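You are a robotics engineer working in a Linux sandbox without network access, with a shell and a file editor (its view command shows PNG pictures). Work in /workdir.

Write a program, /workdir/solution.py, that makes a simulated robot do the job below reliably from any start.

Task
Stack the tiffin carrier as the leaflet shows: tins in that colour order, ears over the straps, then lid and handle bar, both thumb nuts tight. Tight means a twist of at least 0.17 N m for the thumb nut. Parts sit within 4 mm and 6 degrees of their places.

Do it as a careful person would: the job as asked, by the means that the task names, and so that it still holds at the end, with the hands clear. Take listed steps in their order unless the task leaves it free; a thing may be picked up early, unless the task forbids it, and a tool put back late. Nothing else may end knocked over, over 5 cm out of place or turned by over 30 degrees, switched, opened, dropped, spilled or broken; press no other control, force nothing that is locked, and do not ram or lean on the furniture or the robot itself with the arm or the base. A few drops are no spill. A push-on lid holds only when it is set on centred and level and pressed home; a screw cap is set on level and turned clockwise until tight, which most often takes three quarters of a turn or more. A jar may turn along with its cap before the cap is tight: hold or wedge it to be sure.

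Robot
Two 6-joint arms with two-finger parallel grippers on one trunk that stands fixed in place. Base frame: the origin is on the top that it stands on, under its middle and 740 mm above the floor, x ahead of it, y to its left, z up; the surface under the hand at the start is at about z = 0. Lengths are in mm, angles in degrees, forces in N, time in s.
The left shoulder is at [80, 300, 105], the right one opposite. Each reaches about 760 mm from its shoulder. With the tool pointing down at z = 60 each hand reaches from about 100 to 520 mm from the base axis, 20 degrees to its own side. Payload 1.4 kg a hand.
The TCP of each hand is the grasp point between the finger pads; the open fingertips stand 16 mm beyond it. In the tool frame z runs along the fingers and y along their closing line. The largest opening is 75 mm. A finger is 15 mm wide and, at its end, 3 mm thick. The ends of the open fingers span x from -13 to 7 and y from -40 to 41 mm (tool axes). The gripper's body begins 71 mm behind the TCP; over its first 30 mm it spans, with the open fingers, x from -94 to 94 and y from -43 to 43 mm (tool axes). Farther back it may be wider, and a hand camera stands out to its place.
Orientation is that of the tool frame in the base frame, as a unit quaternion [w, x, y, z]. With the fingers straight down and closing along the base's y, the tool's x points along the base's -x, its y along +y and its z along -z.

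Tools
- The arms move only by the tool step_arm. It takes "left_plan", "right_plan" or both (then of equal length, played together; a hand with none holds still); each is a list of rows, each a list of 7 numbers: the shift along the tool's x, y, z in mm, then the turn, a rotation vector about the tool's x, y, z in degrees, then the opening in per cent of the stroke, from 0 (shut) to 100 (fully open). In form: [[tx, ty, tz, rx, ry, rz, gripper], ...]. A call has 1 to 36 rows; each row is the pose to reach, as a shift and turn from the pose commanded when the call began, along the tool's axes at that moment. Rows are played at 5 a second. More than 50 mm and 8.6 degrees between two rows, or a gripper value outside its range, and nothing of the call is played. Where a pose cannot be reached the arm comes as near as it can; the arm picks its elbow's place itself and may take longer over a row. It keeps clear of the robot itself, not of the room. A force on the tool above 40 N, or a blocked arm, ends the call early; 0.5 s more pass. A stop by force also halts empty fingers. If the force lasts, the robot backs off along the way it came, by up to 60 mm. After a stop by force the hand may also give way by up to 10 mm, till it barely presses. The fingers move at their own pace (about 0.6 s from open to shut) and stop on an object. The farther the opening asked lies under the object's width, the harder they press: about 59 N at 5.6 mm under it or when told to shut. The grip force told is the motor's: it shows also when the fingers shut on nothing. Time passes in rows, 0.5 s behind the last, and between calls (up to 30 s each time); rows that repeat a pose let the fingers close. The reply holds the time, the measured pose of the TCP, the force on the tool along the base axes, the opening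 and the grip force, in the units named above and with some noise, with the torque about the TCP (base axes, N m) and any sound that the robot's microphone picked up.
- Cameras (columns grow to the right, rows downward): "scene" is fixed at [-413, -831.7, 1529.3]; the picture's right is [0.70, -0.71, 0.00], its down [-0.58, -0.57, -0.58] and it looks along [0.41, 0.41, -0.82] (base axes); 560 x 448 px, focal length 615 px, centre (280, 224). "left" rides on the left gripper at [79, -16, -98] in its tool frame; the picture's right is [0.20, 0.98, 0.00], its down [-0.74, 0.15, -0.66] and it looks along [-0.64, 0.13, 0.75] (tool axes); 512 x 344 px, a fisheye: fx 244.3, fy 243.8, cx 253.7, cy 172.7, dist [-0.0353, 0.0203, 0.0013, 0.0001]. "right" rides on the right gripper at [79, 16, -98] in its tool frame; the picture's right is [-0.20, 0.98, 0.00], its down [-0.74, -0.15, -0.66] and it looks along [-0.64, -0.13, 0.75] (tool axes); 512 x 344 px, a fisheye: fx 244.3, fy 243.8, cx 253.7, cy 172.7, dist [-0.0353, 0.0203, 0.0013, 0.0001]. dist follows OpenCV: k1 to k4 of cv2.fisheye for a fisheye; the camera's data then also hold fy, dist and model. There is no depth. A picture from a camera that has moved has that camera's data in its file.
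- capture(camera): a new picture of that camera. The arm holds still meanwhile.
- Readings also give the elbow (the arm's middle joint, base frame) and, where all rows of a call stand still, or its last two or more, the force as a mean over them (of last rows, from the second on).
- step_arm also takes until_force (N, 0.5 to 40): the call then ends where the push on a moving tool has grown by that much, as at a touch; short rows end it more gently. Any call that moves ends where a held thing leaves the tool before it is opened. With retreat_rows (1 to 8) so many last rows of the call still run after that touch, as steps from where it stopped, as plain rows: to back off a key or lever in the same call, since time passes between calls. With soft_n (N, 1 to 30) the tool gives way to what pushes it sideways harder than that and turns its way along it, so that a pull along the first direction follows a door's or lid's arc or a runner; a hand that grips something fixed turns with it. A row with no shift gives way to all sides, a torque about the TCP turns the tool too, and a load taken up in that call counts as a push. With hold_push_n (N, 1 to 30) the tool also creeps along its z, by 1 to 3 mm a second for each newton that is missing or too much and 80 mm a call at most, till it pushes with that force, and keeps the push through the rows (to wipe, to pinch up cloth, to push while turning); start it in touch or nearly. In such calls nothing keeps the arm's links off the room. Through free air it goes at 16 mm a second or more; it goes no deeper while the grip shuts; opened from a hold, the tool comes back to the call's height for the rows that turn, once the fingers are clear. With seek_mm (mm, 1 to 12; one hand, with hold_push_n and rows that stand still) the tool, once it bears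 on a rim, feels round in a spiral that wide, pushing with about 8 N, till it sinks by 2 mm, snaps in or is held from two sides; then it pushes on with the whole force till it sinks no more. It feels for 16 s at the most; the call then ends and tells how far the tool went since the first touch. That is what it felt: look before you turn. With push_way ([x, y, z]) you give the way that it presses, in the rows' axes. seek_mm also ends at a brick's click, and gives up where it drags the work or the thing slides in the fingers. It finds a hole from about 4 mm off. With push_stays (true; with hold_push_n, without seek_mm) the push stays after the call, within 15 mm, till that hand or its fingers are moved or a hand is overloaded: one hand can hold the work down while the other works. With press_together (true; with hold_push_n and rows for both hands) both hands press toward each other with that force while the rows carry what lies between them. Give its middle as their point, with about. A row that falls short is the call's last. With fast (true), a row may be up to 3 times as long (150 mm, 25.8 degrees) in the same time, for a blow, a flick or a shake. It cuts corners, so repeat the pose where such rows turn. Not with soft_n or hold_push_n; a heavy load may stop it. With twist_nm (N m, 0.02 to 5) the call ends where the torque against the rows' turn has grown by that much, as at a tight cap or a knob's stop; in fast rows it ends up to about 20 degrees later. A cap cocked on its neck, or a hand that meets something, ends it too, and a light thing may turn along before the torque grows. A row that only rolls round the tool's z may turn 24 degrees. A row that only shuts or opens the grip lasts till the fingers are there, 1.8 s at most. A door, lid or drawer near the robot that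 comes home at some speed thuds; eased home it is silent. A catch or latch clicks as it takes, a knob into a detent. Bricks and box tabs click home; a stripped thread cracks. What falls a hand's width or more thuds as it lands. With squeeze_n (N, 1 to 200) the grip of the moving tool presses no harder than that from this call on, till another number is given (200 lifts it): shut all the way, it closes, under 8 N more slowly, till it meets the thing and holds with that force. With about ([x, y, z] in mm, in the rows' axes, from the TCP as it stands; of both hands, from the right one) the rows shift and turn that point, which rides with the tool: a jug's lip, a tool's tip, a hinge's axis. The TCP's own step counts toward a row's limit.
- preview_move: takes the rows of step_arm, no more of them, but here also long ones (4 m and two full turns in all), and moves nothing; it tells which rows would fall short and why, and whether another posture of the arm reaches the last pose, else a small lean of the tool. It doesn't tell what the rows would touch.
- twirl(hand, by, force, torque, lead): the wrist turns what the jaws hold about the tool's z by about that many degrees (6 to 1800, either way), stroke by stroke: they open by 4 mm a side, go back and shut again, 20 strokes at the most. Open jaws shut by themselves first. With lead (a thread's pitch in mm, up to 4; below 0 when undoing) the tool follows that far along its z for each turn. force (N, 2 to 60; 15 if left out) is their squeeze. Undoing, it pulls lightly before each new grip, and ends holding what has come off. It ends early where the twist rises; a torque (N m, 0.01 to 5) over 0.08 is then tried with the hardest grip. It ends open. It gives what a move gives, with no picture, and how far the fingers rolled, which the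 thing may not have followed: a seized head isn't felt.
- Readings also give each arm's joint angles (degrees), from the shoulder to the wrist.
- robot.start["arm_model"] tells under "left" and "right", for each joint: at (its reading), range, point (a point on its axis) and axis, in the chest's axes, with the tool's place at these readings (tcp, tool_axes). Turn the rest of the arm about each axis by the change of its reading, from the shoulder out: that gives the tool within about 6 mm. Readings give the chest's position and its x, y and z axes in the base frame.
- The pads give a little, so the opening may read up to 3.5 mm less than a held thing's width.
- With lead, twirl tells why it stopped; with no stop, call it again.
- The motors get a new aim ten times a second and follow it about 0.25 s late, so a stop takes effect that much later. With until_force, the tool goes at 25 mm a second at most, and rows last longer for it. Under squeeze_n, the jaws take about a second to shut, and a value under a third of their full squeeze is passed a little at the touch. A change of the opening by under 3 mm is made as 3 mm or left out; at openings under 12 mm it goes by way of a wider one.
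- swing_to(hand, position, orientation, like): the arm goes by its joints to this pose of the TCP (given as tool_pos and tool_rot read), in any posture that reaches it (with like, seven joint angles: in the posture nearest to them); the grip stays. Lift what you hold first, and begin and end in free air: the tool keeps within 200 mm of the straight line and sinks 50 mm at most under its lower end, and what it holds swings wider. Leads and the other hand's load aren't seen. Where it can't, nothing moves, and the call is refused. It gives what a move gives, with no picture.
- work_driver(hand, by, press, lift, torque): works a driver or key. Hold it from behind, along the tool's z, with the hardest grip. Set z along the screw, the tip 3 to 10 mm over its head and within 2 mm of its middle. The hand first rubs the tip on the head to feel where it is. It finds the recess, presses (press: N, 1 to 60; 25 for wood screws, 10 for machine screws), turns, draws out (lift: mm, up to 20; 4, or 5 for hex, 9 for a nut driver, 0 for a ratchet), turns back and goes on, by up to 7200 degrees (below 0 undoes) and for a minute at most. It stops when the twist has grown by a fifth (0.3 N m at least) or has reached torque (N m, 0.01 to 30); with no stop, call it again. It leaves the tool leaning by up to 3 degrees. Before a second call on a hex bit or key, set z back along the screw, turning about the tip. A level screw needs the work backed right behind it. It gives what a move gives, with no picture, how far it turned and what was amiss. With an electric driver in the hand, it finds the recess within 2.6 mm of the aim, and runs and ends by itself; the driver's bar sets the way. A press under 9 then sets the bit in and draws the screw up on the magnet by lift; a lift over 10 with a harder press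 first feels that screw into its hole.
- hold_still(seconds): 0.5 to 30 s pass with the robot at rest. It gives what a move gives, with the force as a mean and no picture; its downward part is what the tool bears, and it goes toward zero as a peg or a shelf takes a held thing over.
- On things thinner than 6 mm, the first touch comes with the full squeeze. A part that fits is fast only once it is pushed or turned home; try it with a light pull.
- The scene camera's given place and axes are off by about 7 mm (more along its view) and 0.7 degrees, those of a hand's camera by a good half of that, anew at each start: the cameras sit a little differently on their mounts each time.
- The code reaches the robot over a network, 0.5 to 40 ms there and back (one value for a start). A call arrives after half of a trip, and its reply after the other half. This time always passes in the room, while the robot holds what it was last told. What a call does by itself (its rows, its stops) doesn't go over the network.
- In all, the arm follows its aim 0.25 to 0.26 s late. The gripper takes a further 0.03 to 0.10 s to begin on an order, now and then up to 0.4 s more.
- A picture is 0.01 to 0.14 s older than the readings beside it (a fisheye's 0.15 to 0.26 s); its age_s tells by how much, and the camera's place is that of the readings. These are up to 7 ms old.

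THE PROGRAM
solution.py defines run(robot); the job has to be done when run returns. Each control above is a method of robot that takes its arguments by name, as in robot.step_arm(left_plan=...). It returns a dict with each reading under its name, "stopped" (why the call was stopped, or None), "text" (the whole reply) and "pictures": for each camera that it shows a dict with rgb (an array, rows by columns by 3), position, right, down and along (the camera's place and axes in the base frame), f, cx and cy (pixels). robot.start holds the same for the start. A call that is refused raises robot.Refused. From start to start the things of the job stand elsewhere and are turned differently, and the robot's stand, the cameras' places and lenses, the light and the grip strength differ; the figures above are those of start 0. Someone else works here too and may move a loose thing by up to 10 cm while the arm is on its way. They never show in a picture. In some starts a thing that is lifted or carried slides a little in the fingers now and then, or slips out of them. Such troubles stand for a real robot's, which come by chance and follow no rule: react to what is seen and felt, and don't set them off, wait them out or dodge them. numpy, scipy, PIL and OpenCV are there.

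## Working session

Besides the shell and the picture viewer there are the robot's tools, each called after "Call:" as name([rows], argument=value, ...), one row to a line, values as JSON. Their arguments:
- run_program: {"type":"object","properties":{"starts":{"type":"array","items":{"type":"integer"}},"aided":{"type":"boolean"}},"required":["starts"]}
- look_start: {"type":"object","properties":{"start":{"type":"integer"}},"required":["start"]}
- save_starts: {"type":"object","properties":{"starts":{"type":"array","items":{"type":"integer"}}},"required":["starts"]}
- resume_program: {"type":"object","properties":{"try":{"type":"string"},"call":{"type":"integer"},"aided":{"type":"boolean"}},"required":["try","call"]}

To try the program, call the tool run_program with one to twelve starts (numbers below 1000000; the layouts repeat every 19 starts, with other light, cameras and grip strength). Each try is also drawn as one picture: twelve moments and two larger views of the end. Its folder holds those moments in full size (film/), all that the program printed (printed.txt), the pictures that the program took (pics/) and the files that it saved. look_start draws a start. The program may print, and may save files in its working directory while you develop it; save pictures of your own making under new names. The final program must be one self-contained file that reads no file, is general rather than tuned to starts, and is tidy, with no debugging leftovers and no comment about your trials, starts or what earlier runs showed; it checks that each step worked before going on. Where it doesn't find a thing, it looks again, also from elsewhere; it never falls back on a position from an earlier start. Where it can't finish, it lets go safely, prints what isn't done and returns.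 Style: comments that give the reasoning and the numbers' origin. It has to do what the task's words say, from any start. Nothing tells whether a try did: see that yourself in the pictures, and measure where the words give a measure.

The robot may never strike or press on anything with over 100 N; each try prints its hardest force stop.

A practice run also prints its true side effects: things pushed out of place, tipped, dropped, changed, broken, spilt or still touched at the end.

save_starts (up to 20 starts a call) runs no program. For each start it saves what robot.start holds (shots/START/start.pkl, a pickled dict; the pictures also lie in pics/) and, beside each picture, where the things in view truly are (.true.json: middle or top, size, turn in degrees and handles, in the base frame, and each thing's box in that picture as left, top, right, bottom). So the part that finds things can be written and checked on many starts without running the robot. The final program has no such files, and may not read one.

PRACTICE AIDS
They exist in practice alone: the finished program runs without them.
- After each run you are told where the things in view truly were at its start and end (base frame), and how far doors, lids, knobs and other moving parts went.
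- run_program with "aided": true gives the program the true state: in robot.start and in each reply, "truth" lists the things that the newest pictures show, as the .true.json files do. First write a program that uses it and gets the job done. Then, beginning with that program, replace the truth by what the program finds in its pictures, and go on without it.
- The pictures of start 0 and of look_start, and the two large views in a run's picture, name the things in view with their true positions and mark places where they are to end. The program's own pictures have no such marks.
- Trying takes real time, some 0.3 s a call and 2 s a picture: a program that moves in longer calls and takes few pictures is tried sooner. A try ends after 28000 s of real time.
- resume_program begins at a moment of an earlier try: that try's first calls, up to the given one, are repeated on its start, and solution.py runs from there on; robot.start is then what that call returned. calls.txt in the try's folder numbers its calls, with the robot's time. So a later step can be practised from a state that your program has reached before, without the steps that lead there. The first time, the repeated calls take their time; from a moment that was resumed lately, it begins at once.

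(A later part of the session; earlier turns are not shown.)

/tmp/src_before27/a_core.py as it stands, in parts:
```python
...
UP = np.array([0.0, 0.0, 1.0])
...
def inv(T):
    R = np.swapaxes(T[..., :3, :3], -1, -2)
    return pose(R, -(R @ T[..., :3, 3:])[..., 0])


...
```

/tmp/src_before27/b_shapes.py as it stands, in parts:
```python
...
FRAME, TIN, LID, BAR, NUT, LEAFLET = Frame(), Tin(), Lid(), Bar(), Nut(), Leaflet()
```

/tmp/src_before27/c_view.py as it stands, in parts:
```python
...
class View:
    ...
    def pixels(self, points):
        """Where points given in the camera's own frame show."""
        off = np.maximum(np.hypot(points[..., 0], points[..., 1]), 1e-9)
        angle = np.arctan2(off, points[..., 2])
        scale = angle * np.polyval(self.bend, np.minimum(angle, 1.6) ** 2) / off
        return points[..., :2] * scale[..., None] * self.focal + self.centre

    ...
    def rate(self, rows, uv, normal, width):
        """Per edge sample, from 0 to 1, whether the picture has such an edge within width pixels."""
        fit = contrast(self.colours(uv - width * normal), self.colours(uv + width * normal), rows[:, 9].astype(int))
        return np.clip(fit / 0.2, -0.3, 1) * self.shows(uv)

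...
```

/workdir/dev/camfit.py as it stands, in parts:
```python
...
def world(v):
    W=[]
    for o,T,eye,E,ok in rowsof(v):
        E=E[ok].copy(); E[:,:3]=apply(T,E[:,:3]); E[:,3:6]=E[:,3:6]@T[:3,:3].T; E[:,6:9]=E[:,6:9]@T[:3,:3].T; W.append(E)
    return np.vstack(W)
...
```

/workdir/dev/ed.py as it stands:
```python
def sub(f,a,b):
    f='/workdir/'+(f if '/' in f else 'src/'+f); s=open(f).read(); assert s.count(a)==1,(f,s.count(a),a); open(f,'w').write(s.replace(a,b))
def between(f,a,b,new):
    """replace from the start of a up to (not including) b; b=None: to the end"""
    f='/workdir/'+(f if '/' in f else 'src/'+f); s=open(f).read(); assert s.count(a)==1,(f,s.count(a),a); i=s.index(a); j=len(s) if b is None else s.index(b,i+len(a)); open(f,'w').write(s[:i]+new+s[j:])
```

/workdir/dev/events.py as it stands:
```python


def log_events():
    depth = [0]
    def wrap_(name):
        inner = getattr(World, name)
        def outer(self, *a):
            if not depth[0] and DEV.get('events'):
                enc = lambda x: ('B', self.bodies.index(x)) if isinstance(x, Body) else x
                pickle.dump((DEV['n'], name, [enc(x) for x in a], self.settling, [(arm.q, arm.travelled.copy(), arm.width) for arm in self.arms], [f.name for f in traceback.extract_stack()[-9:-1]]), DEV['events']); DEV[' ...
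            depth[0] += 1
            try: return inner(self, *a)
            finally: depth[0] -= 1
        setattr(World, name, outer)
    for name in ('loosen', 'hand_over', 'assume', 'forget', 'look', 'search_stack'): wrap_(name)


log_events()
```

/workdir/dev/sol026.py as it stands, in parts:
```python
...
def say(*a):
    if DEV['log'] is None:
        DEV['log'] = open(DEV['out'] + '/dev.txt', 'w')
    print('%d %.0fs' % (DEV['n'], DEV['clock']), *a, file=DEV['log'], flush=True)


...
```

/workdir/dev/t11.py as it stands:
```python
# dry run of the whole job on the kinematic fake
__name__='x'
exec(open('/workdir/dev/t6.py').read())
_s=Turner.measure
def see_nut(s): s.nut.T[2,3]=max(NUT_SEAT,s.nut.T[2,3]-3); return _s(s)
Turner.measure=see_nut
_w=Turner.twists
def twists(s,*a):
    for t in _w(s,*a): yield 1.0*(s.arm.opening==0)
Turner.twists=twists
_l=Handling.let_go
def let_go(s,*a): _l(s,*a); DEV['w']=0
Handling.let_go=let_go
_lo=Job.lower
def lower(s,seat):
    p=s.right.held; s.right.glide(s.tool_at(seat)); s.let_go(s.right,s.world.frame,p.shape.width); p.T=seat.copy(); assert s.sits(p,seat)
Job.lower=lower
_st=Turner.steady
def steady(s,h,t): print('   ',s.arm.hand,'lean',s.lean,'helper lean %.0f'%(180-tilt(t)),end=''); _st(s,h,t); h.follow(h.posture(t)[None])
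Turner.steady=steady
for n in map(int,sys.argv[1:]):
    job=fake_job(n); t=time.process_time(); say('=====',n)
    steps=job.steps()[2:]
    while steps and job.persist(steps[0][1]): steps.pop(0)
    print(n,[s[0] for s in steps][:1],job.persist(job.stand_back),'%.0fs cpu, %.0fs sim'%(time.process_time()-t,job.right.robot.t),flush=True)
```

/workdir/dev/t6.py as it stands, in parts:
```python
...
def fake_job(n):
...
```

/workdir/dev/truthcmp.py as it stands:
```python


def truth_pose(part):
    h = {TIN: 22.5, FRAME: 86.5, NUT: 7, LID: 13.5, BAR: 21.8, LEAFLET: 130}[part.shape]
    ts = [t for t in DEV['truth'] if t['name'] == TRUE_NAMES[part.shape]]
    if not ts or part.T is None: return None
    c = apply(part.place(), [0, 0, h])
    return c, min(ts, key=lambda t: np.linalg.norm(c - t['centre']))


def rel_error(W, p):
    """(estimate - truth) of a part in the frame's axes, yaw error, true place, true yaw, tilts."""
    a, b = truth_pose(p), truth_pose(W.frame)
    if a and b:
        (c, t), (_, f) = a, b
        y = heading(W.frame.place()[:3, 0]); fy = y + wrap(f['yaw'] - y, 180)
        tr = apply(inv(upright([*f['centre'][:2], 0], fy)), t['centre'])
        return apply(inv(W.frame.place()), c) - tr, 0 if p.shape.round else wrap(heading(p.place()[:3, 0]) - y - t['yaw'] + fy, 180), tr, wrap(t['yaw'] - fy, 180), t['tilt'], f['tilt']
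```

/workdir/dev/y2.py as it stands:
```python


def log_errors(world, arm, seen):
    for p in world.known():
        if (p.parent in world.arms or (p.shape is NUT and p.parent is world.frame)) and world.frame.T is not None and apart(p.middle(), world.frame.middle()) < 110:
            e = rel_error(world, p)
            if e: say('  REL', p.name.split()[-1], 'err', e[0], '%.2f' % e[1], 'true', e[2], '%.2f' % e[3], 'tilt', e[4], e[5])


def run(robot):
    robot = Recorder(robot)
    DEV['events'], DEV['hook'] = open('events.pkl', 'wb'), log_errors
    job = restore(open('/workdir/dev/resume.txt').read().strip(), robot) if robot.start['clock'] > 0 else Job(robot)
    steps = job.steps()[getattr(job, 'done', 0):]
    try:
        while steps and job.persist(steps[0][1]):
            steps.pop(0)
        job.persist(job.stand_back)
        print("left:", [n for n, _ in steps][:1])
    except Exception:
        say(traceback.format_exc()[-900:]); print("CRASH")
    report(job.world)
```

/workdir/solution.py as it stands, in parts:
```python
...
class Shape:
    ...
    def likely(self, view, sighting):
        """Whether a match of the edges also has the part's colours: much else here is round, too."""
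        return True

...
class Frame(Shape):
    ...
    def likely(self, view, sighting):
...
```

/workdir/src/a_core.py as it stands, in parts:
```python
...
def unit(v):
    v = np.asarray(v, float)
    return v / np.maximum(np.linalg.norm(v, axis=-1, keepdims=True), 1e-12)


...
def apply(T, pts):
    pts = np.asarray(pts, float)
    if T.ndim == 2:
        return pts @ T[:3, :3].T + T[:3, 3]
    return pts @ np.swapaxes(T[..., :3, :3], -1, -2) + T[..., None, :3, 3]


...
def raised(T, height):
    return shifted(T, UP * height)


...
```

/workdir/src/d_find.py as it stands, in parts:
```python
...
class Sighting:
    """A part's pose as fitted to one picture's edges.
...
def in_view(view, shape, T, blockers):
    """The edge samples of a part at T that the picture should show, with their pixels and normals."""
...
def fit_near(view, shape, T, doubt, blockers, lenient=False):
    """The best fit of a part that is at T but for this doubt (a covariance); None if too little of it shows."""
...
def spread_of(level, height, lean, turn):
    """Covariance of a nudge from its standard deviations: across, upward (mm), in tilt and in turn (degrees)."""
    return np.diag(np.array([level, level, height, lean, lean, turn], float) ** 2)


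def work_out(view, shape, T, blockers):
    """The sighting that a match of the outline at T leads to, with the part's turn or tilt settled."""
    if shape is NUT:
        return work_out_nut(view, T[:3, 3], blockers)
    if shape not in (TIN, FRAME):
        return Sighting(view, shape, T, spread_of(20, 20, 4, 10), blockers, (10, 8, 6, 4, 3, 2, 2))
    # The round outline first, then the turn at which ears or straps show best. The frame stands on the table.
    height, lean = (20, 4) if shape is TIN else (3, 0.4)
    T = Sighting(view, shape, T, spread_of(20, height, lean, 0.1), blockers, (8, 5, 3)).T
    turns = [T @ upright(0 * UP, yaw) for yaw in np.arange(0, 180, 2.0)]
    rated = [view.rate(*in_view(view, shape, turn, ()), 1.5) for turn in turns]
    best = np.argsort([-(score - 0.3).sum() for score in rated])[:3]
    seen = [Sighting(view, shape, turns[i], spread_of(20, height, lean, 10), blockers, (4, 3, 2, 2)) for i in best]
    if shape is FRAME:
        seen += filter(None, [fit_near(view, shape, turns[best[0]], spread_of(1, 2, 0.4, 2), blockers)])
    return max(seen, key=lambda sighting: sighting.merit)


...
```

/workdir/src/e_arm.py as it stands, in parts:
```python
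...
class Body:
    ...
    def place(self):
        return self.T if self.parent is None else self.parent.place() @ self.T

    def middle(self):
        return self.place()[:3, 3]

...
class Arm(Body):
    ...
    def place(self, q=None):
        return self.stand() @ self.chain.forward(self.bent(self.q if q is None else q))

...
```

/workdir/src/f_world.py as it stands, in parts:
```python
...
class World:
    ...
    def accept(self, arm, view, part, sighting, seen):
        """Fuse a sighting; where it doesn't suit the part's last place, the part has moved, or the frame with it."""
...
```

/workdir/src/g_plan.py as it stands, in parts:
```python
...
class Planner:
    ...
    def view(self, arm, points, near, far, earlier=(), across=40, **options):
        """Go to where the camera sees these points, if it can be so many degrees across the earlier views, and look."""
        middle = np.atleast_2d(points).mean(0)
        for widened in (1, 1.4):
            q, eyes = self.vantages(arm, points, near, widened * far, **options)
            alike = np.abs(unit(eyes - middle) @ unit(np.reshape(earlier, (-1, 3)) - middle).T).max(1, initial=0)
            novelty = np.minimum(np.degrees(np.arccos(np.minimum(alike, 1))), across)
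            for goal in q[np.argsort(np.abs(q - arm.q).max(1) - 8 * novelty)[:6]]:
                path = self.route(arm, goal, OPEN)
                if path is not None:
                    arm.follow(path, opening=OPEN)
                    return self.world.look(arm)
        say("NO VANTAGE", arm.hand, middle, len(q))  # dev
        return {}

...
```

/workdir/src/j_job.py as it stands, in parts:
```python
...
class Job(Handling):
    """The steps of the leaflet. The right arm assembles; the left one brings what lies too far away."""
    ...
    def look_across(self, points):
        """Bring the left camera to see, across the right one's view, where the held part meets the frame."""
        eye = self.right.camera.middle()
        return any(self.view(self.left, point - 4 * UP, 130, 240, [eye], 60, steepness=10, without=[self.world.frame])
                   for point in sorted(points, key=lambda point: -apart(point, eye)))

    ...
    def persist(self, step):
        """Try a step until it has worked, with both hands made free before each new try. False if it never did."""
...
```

```bash
cd /workdir; export OMP_NUM_THREADS=1 OPENBLAS_NUM_THREADS=1; (python3 dev/t11.py 10 11 12 13 14 15 16 17 18 > /tmp/d2.txt 2>&1 &) ; sleep 3; python3 - <<'EOF'
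exec(open('/workdir/dev/ed.py').read())
sub('d_find.py','(20, 4) if shape is TIN else (3, 0.4)','(20, 4) if shape is TIN else (8, 1)')
between('d_find.py','''    rated = [view.rate''','''    seen = [Sighting(view, shape, turns[i]''','''    scores = np.array([(view.rate(*in_view(view, shape, turn, ()), 1.5) - 0.3).sum() for turn in turns])
    peaks = scores >= np.maximum(np.roll(scores, 1), np.roll(scores, -1))
    best = np.argsort(np.where(peaks, -scores, np.inf))[:3]
''')
sub('d_find.py','''filter(None, [fit_near(view, shape, turns[best[0]], spread_of(1, 2, 0.4, 2), blockers)])''','''filter(None, [fit_near(view, shape, turns[i], spread_of(1, 2, 0.7, 2), blockers) for i in best[:2]])''')
EOF
python3 dev/t15.py; cat /tmp/d1.txt | tail -8 | head -5;  cat /tmp/d2.txt
```

```text
026_start10 30 d 427 rows 221 ['sc 0.53 cnt 225 sh 0.53 lik 1 yaw 3 z -5.9 tilt 0.4'] 
026_start13 43 d 269 rows 180 ['sc 0.56 cnt 180 sh 0.52 lik 1 yaw -0 z -2.2 tilt 0.5'] 
026_start13 82 d 320 rows 166 ['sc 0.56 cnt 168 sh 0.58 lik 1 yaw -0 z -1.2 tilt 1.0'] 
026_start18 34 d 353 rows 212 ['sc 0.55 cnt 137 sh 0.54 lik 1 yaw 34 z -5.2 tilt 0.4'] 
026_start2 46 d 426 rows 156 ['sc 0.54 cnt 164 sh 0.35 lik 1 yaw -2 z -5.5 tilt 0.2'] 
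026_start3 20 d 422 rows 171 ['sc 0.50 cnt 175 sh 0.61 lik 1 yaw -0 z -6.0 tilt 0.3'] 
026_start6 35 d 265 rows 165 ['sc 0.60 cnt 167 sh 0.58 lik 1 yaw -1 z -2.0 tilt 0.7'] 
026_start6 41 d 384 rows 115 ['sc 0.32 cnt 115 sh 0.38 lik 1 yaw 0 z -6.7 tilt 0.7'] 
026_start8 30 d 363 rows 209 ['sc 0.49 cnt 209 sh 0.59 lik 1 yaw 1 z -2.9 tilt 0.4'] 
visible 48 found 39 wrong 0 81s
    left lean 49 helper lean 21    right lean 25 helper lean 463 [] True 18s cpu, 392s sim
    right lean 28 helper lean 47    right lean 25 helper lean 614 [] True 20s cpu, 422s sim
    left lean 49 helper lean 33    right lean 22 helper lean 495 [] True 15s cpu, 381s sim
    left lean 46 helper lean 38    right lean 28 helper lean 376 [] True 18s cpu, 393s sim
Setback: the left hand has no room to turn the thumb nut.
    left lean 37 helper lean 19    right lean 28 helper lean 4610 [] True 19s cpu, 415s sim
    left lean 40 helper lean 21    right lean 25 helper lean 4311 [] True 18s cpu, 401s sim
Setback: the right hand can't take the thumb nut where it lies.
    right lean 37 helper lean 36    right lean 28 helper lean 5012 [] True 19s cpu, 429s sim
    left lean 43 helper lean 26    right lean 22 helper lean 4213 [] True 18s cpu, 401s sim
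```

```bash
cd /workdir; export OMP_NUM_THREADS=1 OPENBLAS_NUM_THREADS=1; python3 - <<'EOF'
exec(open('/workdir/dev/ed.py').read())
sub('d_find.py','(20, 4) if shape is TIN else (8, 1)','(20, 4) if shape is TIN else (3, 0.4)')
between('d_find.py','''    scores = np.array([(view.rate''','''    seen = [Sighting(view, shape, turns[i]''','''    rated = [view.rate(*in_view(view, shape, turn, ()), 1.5) for turn in turns]
    best = np.argsort([-(score - 0.3).sum() for score in rated])[:3]
''')
sub('d_find.py','''filter(None, [fit_near(view, shape, turns[i], spread_of(1, 2, 0.7, 2), blockers) for i in best[:2]])''','''filter(None, [fit_near(view, shape, turns[best[0]], spread_of(1, 2, 0.4, 2), blockers)])''')
EOF
sleep 100; cat /tmp/d2.txt | tail -6; python3 dev/t11.py 12 7; grep -a "best\|SETB\|=====\|NO VANT\|set down" /tmp/dev.txt | cut -c1-150
```

```text
    left lean 43 helper lean 26    right lean 22 helper lean 4213 [] True 18s cpu, 401s sim
    left lean 34 helper lean 33    right lean 31 helper lean 3214 [] True 17s cpu, 440s sim
    left lean 46 helper lean 18    right lean 22 helper lean 4315 [] True 17s cpu, 410s sim
    left lean 43 helper lean 27    right lean 22 helper lean 4716 [] True 19s cpu, 402s sim
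    left lean 46 helper lean 17    right lean 22 helper lean 3917 [] True 17s cpu, 401s sim
    left lean 34 helper lean 20    right lean 22 helper lean 3818 [] True 19s cpu, 404s sim
    right lean 37 helper lean 32    right lean 28 helper lean 4212 [] True 21s cpu, 434s sim
    right lean 34 helper lean 46    right lean 22 helper lean 597 [] True 17s cpu, 412s sim
0 0s ===== 12
0 0s best r 419 room 14.2 margin 12.0 cost 0.0 [ 34.00  12.00 -18.00 -14.00 -12.00 -31.00]
0 0s best r 433 room 13.0 margin 13.6 cost 0.0 [ 33.00  12.00 -18.00 -16.00 -11.00 -28.00]
0 0s best r 290 room 17.0 margin 12.7 cost 0.1 [ 36.00  10.00 -15.00 -15.00 -17.00 -40.00]
0 0s best r 307 room 13.6 margin 12.2 cost 0.1 [ 49.00  24.00 -33.00 -15.00 -14.00 -30.00]
0 0s best r 124 room 13.4 margin 9.2 cost 3.0 [ 53.00  29.00 -37.00 -11.00 -40.00 -62.00]
0 0s best r 125 room 13.0 margin 9.7 cost 3.1 [ 53.00  29.00 -37.00 -12.00 -40.00 -62.00]
0 0s best r 342 room 14.2 margin 13.5 cost 0.0 [ 39.00  17.00 -27.00 -16.00  -1.00  -1.00]
0 0s best r 346 room 14.1 margin 13.8 cost 0.1 [ 36.00  16.00 -26.00 -16.00  11.00  23.00]
0 0s best l 1894 room 35.5 margin 23.0 cost 0.0 [  0.00  29.00 -16.00 -27.00 -14.00 -49.00]
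0 0s best l 4658 room 10.0 margin 38.8 cost 160.5 [-39.00  -9.00  29.00 -41.00  -0.00  -3.00]
0 0s set down [ 273.00  132.00    8.00] -0.0
0 0s best r 189 room 22.1 margin 7.8 cost 1.4 [ 36.00  18.00 -31.00 -11.00  -4.00 -39.00]
0 0s best r 191 room 22.1 margin 7.9 cost 1.4 [ 36.00  19.00 -32.00 -10.00  -3.00 -38.00]
0 0s best l 3091 room 15.4 margin 38.3 cost 0.0 [ -4.00 -14.00  38.00 -47.00   1.00   3.00]
0 0s best l 2822 room 11.0 margin 43.2 cost 160.7 [-40.00 -10.00  35.00 -47.00   5.00  13.00]
0 0s set down [ 273.00  132.00    8.00] 0.2636331018160405
0 0s best r 112 room 11.1 margin 15.9 cost 0.8 [ 33.00  20.00 -27.00 -27.00   2.00   3.00]
0 0s best r 117 room 10.8 margin 14.3 cost 0.7 [ 33.00  22.00 -29.00 -25.00   3.00   4.00]
0 0s best l 3023 room 15.5 margin 45.9 cost 0.0 [  4.00  -2.00  27.00 -48.00   1.00   1.00]
0 0s best l 2756 room 11.0 margin 43.9 cost 160.5 [-39.00 -10.00  35.00 -47.00   4.00  12.00]
0 0s set down [ 273.00  132.00    8.00] -0.015524348932686394
0 0s best r 380 room 12.6 margin 12.7 cost 0.0 [ 47.00   8.00 -15.00 -15.00  -6.00 -15.00]
0 0s best r 395 room 12.0 margin 16.2 cost 0.0 [ 46.00   6.00 -12.00 -18.00  -2.00  -4.00]
0 0s best l 1510 room 10.4 margin 23.1 cost 5.7 [-48.00   9.00  -6.00 -34.00 -11.00 -95.00]
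0 0s best l 1397 room 5.8 margin 22.6 cost 6.6 [-31.00  20.00 -17.00 -34.00 -30.00  31.00]
0 0s ===== 7
0 0s best r 614 room 12.8 margin 14.5 cost 0.0 [  8.00   9.00 -14.00 -16.00  -5.00 -14.00]
0 0s best r 630 room 13.1 margin 12.6 cost 0.0 [ 26.00  17.00 -24.00 -15.00  -8.00 -21.00]
0 0s best r 624 room 23.2 margin 12.2 cost 0.0 [ 26.00  17.00 -24.00 -14.00  -8.00 -19.00]
0 0s best r 596 room 23.3 margin 12.4 cost 0.0 [ 26.00  17.00 -24.00 -14.00  -8.00 -19.00]
0 0s best r 480 room 13.6 margin 13.1 cost 0.0 [ 10.00   6.00 -11.00 -15.00 -12.00 -31.00]
0 0s best r 554 room 24.0 margin 13.0 cost 0.0 [ 26.00  17.00 -25.00 -15.00 -11.00 -26.00]
0 0s best r 386 room 14.2 margin 16.1 cost 0.1 [ 15.00  10.00 -17.00 -18.00   2.00   4.00]
0 0s best r 377 room 14.3 margin 13.6 cost 0.0 [ 16.00  12.00 -20.00 -16.00   1.00   3.00]
0 0s best r 363 room 23.2 margin 13.2 cost 0.7 [ 13.00  11.00 -22.00 -15.00   5.00  -9.00]
0 0s best r 357 room 23.8 margin 12.1 cost 0.5 [ 14.00  10.00 -20.00 -17.00   2.00 -10.00]
0 0s best l 2896 room 10.0 margin 22.6 cost 0.5 [  2.00  32.00  -8.00 -25.00 -24.00  88.00]
0 0s best l 2223 room 11.0 margin 52.9 cost 120.3 [-60.00   2.00  26.00 -56.00  13.00  23.00]
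0 0s set down [ 253.00    5.00    8.00] -0.003900430661914811
0 0s best r 156 room 13.5 margin 14.5 cost 0.8 [ 19.00  21.00 -29.00 -21.00 -19.00 -32.00]
0 0s best r 130 room 13.0 margin 13.6 cost 0.8 [ 19.00  22.00 -30.00 -19.00 -20.00 -35.00]
0 0s best l 2818 room 10.1 margin 15.2 cost 0.2 [-13.00  38.00 -21.00 -21.00 -13.00 103.00]
0 0s best l 2151 room 11.0 margin 51.5 cost 120.4 [-55.00   4.00  23.00 -53.00  -6.00 -13.00]
0 0s set down [ 253.00    5.00    8.00] 0.08947822524689286
0 0s best r 554 room 15.4 margin 15.3 cost 0.0 [ 18.00  -3.00  -3.00 -17.00  -1.00  -2.00]
0 0s best r 558 room 15.0 margin 17.7 cost 0.0 [ 18.00  -5.00  -0.00 -20.00   0.00   1.00]
0 0s best l 617 room 14.7 margin 16.6 cost 7.3 [-52.00  29.00 -25.00 -50.00   6.00  80.00]
0 0s best l 622 room 12.4 margin 18.1 cost 8.6 [-41.00  32.00 -23.00 -64.00 -29.00  49.00]
```

```bash
cd /workdir; export OMP_NUM_THREADS=1 OPENBLAS_NUM_THREADS=1; cat > dev/t16.py <<'EOF'
# dry run in which every first and second offer misses
import sys
args=sys.argv[1:]; sys.argv=sys.argv[:1]
exec(open('/workdir/dev/t11.py').read())
_o=Job.offer; cnt=[0]
def offer(s,target,points,play,both):
    T=_o(s,target,points,play,both); cnt[0]+=1
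    if cnt[0]%3==2:
        P=apply(s.world.frame.place()@target,points); l,r=s.left.camera.middle(),s.right.camera.middle()
        p=min(P,key=lambda p:np.linalg.norm(s.left.lens.pixels(apply(inv(s.left.camera.place()),p))-s.left.lens.centre))
        print(' %s:%s'%(s.right.held.name[-3:],'%.0f/%.0f/%.0f'%(np.linalg.norm(l-p),np.degrees(np.arcsin(unit(l-p)[2])),np.degrees(np.arccos(unit(l-p)@unit(r-p)))) if both else 'NONE'),end='')
    return T if cnt[0]%3==0 else raised(T,5.5)
Job.offer=offer
for n in map(int,args):
    job=fake_job(n); t=time.process_time(); say('=====',n)
    steps=job.steps()[2:-2]
    while steps and job.persist(steps[0][1]): steps.pop(0)
    print(' |',n,[s[0] for s in steps][:1],'%.0fs cpu'%(time.process_time()-t),flush=True)
EOF
(python3 dev/t16.py 0 1 2 3 4 > /tmp/d1.txt 2>&1 &) ; python3 dev/t16.py 7 8 12 14 17; sleep 10; cat /tmp/d1.txt
```

```text
 tin:333/14/59 tin:305/14/72 tin:222/9/66 tin:223/13/90 tin:233/10/60 tin:232/11/81 bar:232/10/85 nut:275/9/62 nut:230/9/82 | 7 [] 22s cpu
 tin:210/17/81 tin:234/11/84 tin:303/10/60 tin:327/17/66 tin:287/11/64 tin:208/11/68 bar:236/12/81 nut:225/15/97 nut:234/9/89 | 8 [] 23s cpu
 tin:235/12/86 tin:207/13/78 tin:238/11/60 tin:312/12/63 tin:235/12/47 tin:246/11/43 bar:230/11/74 nut:222/15/75 nut:236/11/65 | 12 [] 24s cpu
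 tin:231/25/112 tin:214/14/102 tin:218/19/121 tin:216/20/103 tin:231/17/122 tin:195/18/111 bar:225/13/120 nut:229/26/106 nut:238/12/93 | 14 [] 23s cpu
 tin:211/26/122 tin:199/27/117 tin:231/11/118 tin:219/17/113 tin:239/14/100 tin:222/17/105 bar:238/9/113 nut:237/11/91 nut:237/18/122 | 17 [] 21s cpu
 tin:224/24/120 tin:221/23/117 tin:231/14/122 tin:224/12/121 tin:208/29/94 tin:365/13/66 bar:276/12/68 nut:237/14/114 nut:215/15/100 | 0 [] 21s cpu
 tin:362/7/19 tin:301/10/76 tin:223/12/76 tin:207/16/81 tin:357/6/24 tin:351/6/33 bar:274/14/50 nut:230/10/74 nut:233/11/65 | 1 [] 26s cpu
 tin:216/22/82 tin:228/19/89 tin:211/11/67 tin:233/19/73 tin:216/17/70 tin:204/16/76 bar:164/17/86 nut:210/11/75 nut:224/24/70 | 2 [] 23s cpu
 tin:330/9/101 tin:224/16/77 tin:227/13/82 tin:238/9/103 tin:291/15/69 tin:277/9/61 bar:238/11/80 nut:230/10/62 nut:238/13/117 | 3 [] 21s cpu
 tin:321/14/70 tin:317/13/67 tin:228/15/81 tin:197/11/85 tin:321/9/64 tin:309/10/61 bar:225/11/68 nut:224/17/83 nut:236/12/90 | 4 [] 20s cpu
```

```bash
cd /workdir; export OMP_NUM_THREADS=1 OPENBLAS_NUM_THREADS=1; python3 - <<'EOF'
exec(open('/workdir/dev/ed.py').read())
sub('g_plan.py','for widened in (1, 1.4):','for widened in (1, 1.35, 1.8):')
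sub('j_job.py','point - 4 * UP, 130, 240,','point - 4 * UP, 120, 190,')
EOF
(python3 dev/t13.py 026_start4 > /tmp/d1.txt 2>&1 &) ; python3 dev/t16.py 1 7 12; sleep 120; cat /tmp/d1.txt; tail -32 /tmp/rp/026_start4/dev.txt | cut -c1-200
```

```text
 tin:333/10/74 tin:334/11/57 tin:255/10/73 tin:251/12/75 tin:313/10/81 tin:332/17/60 bar:239/9/47 nut:255/14/67 nut:249/10/96 | 1 [] 26s cpu
 tin:253/10/67 tin:181/9/85 tin:309/16/59 tin:320/10/65 tin:189/12/64 tin:250/12/74 bar:227/13/85 nut:252/9/54 nut:246/16/87 | 7 [] 22s cpu
 tin:160/17/84 tin:246/13/83 tin:267/14/76 tin:313/13/64 tin:250/13/41 tin:335/11/63 bar:246/12/70 nut:252/17/83 nut:227/14/84 | 12 [] 21s cpu
660 0s look r 0.2 lid3:0.90/39/10 tin2:0.84/36/11 nut8:0.95/69/0 bar6:0.76/49/2 nut7:0.91/55/1 fra4:0.80/31/1 | 
666 0s look r 0.2 lid3:0.90/38/9 tin2:0.82/37/11 nut8:0.97/69/1 bar6:0.82/49/2 nut7:0.93/50/1 fra4:0.78/30/1 | 
672 0s look r 0.2 lid3:0.93/38/6 tin2:0.80/38/11 bar6:0.82/48/2 nut8:0.93/69/1 nut7:0.93/50/1 fra4:0.80/31/0 | 
678 0s look r 0.2 lid3:0.95/39/6 tin2:0.80/38/11 bar6:0.90/48/2 nut8:0.95/69/1 nut7:0.97/48/1 fra4:0.80/31/0 | 
684 0s look r 0.3 lid3:0.93/39/5 tin2:0.82/38/10 bar6:0.84/48/2 nut8:0.93/69/0 nut7:0.88/49/1 fra4:0.80/31/1 | 
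690 0s look r 0.2 lid3:0.86/41/4 tin2:0.85/25/11 bar6:0.88/47/1 nut8:0.90/69/4 nut7:0.91/54/2 fra4:0.74/31/3 | 
696 0s look r 0.2 lid3:0.93/39/7 tin2:0.79/37/8 bar6:0.88/46/1 nut8:0.85/69/1 nut7:0.95/49/1 fra4:0.80/31/1 | 
702 0s look r 0.2 lid3:0.86/42/5 tin2:0.88/24/11 bar6:0.86/47/2 nut8:0.85/69/1 nut7:0.91/54/2 fra4:0.78/31/3 | 
708 0s look r 0.2 lid3:0.88/41/3 tin2:0.89/25/13 bar6:0.82/47/2 nut8:0.95/66/2 nut7:0.91/53/2 fra4:0.80/31/4 | 
714 0s look r 0.2 lid3:0.86/41/3 tin2:0.89/26/11 bar6:0.80/47/4 nut8:0.96/65/0 nut7:0.90/57/2 fra4:0.78/31/4 | 
721 0s look r 0.2 lid3:0.86/40/3 tin2:0.89/25/9 bar6:0.84/48/2 nut8:0.98/66/0 nut7:0.90/57/1 fra4:0.74/31/4 | 
726 0s look l 0.3 lid3:0.88/48/6 tin0:0.64/23/7 bar6:0.78/38/16 nut7:0.93/50/2 fra4:0.67/28/2 lea5:0.98/53/4 | tin2:0.59/37/-1 tin1:0.58/29/-1 nut8:0.92/65/-1
731 0s look r 0.3 lid3:0.90/40/5 tin2:0.95/36/7 nut7:0.95/66/2 bar6:0.68/48/2 nut8:0.90/66/1 fra4:0.81/21/2 lea5:1.00/27/3 | 
750 0s look r 0.3 lid3:0.85/44/18 tin2:0.93/42/14 tin1:0.91/20/5 tin0:0.80/18/5 nut7:0.97/66/7 nut8:0.98/52/1 fra4:0.92/30/2 lea5:1.00/27/3 | bar6:0.48/50/-1
773 0s look r 0.3 lid3:0.89/42/12 tin2:0.95/42/11 tin1:0.91/20/3 tin0:0.80/18/1 nut7:0.98/66/2 nut8:0.98/51/1 fra4:0.88/30/2 lea5:1.00/29/1 | bar6:0.48/50/-1
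789 0s look r 0.3 lid3:0.89/44/8 tin2:0.93/42/10 tin1:0.92/22/2 tin0:0.80/18/3 nut7:0.98/71/2 nut8:0.98/52/1 fra4:0.75/31/4 lea5:1.00/29/2 | bar6:0.56/50/-1
796 0s look l 0.2 lid3:0.78/43/15 nut8:0.84/45/5 bar6:0.74/40/30 fra4:0.93/18/12 lea5:0.98/40/3 | nut7:0.95/29/-1
802 0s look r 0.3 lid3:0.88/32/2 tin2:0.72/37/9 nut8:0.98/66/9 bar6:0.68/48/5 nut7:0.97/66/1 fra4:0.89/27/4 | 
821 0s look r 0.4 lid3:0.79/37/1 tin2:0.68/39/8 bar6:0.67/47/5 nut8:0.98/66/0 nut7:0.98/51/2 fra4:0.71/33/8 | 
841 0s look r 0.3 lid3:0.89/35/0 tin2:0.75/38/13 bar6:0.65/47/5 nut8:1.00/66/0 nut7:0.95/51/2 fra4:0.71/33/4 | 
854 0s look r 0.3 lid3:0.92/37/1 tin2:0.67/28/15 bar6:0.67/47/4 nut8:0.93/66/0 nut7:0.95/51/4 fra4:0.71/33/2 | 
854 0s right stand [-8.23  0.56  0.59 -0.14 -1.08 -0.03] off [-0.04  0.27 -0.38  0.19 -0.41  1.41] bend [ 0.00  0.04  0.13  0.34  1.22  0.51] cam [ 74.37  11.64 -92.16] +- [ 0.61  0.32  0.23] fr [ 0.0
854 0s left stand [ 5.82 -0.90 -1.19  0.02 -0.62 -0.06] off [-0.08  0.11 -0.17  3.33  1.00  3.25] bend [ 0.00  0.04  0.08  0.52  0.68  0.52] cam [  87.60  -18.76 -101.67] +- [ 0.73  0.57  0.51] fr [ 0
854 0s tin ([293.6, -140.1, 8.2], 163.5, 0.3)
854 0s tin ([293.5, -140.1, 49.6], -16.1, 0.1)
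854 0s tin ([293.0, -141.0, 91.1], -16.7, 0.7)
854 0s lid ([292.4, -140.0, 129.4], 68.8, 0.5)
854 0s frame ([292.8, -139.8, 0.4], 163.7, 0.0)
854 0s leaflet ([525.7, -167.9, 0.7], -1.0, 0.1)
854 0s handle bar ([293.7, -139.9, 157.9], -16.1, 0.2)
854 0s thumb nut ([358.5, -158.9, 163.7], -123.8, 0.5)
854 0s thumb nut ([227.1, -120.5, 164.0], -76.5, 0.3)
```

```bash
cd /workdir; python3 - <<'EOF'
exec(open('/workdir/dev/ed.py').read())
between('f_world.py','''            right = sighting.share''','''                continue
            self.failed''','''            enough = 0.85 if on_stud and not shape.likely(view, sighting) else shape.enough * (1 - 0.2 * lenient)
            if sighting.share > enough and self.accept(arm, view, part, sighting, seen):
''')
EOF
dev/build.sh dev/events.py dev/truthcmp.py dev/y2.py; cp solution.py dev/sol027.py
```

```text
2495 solution.py
```

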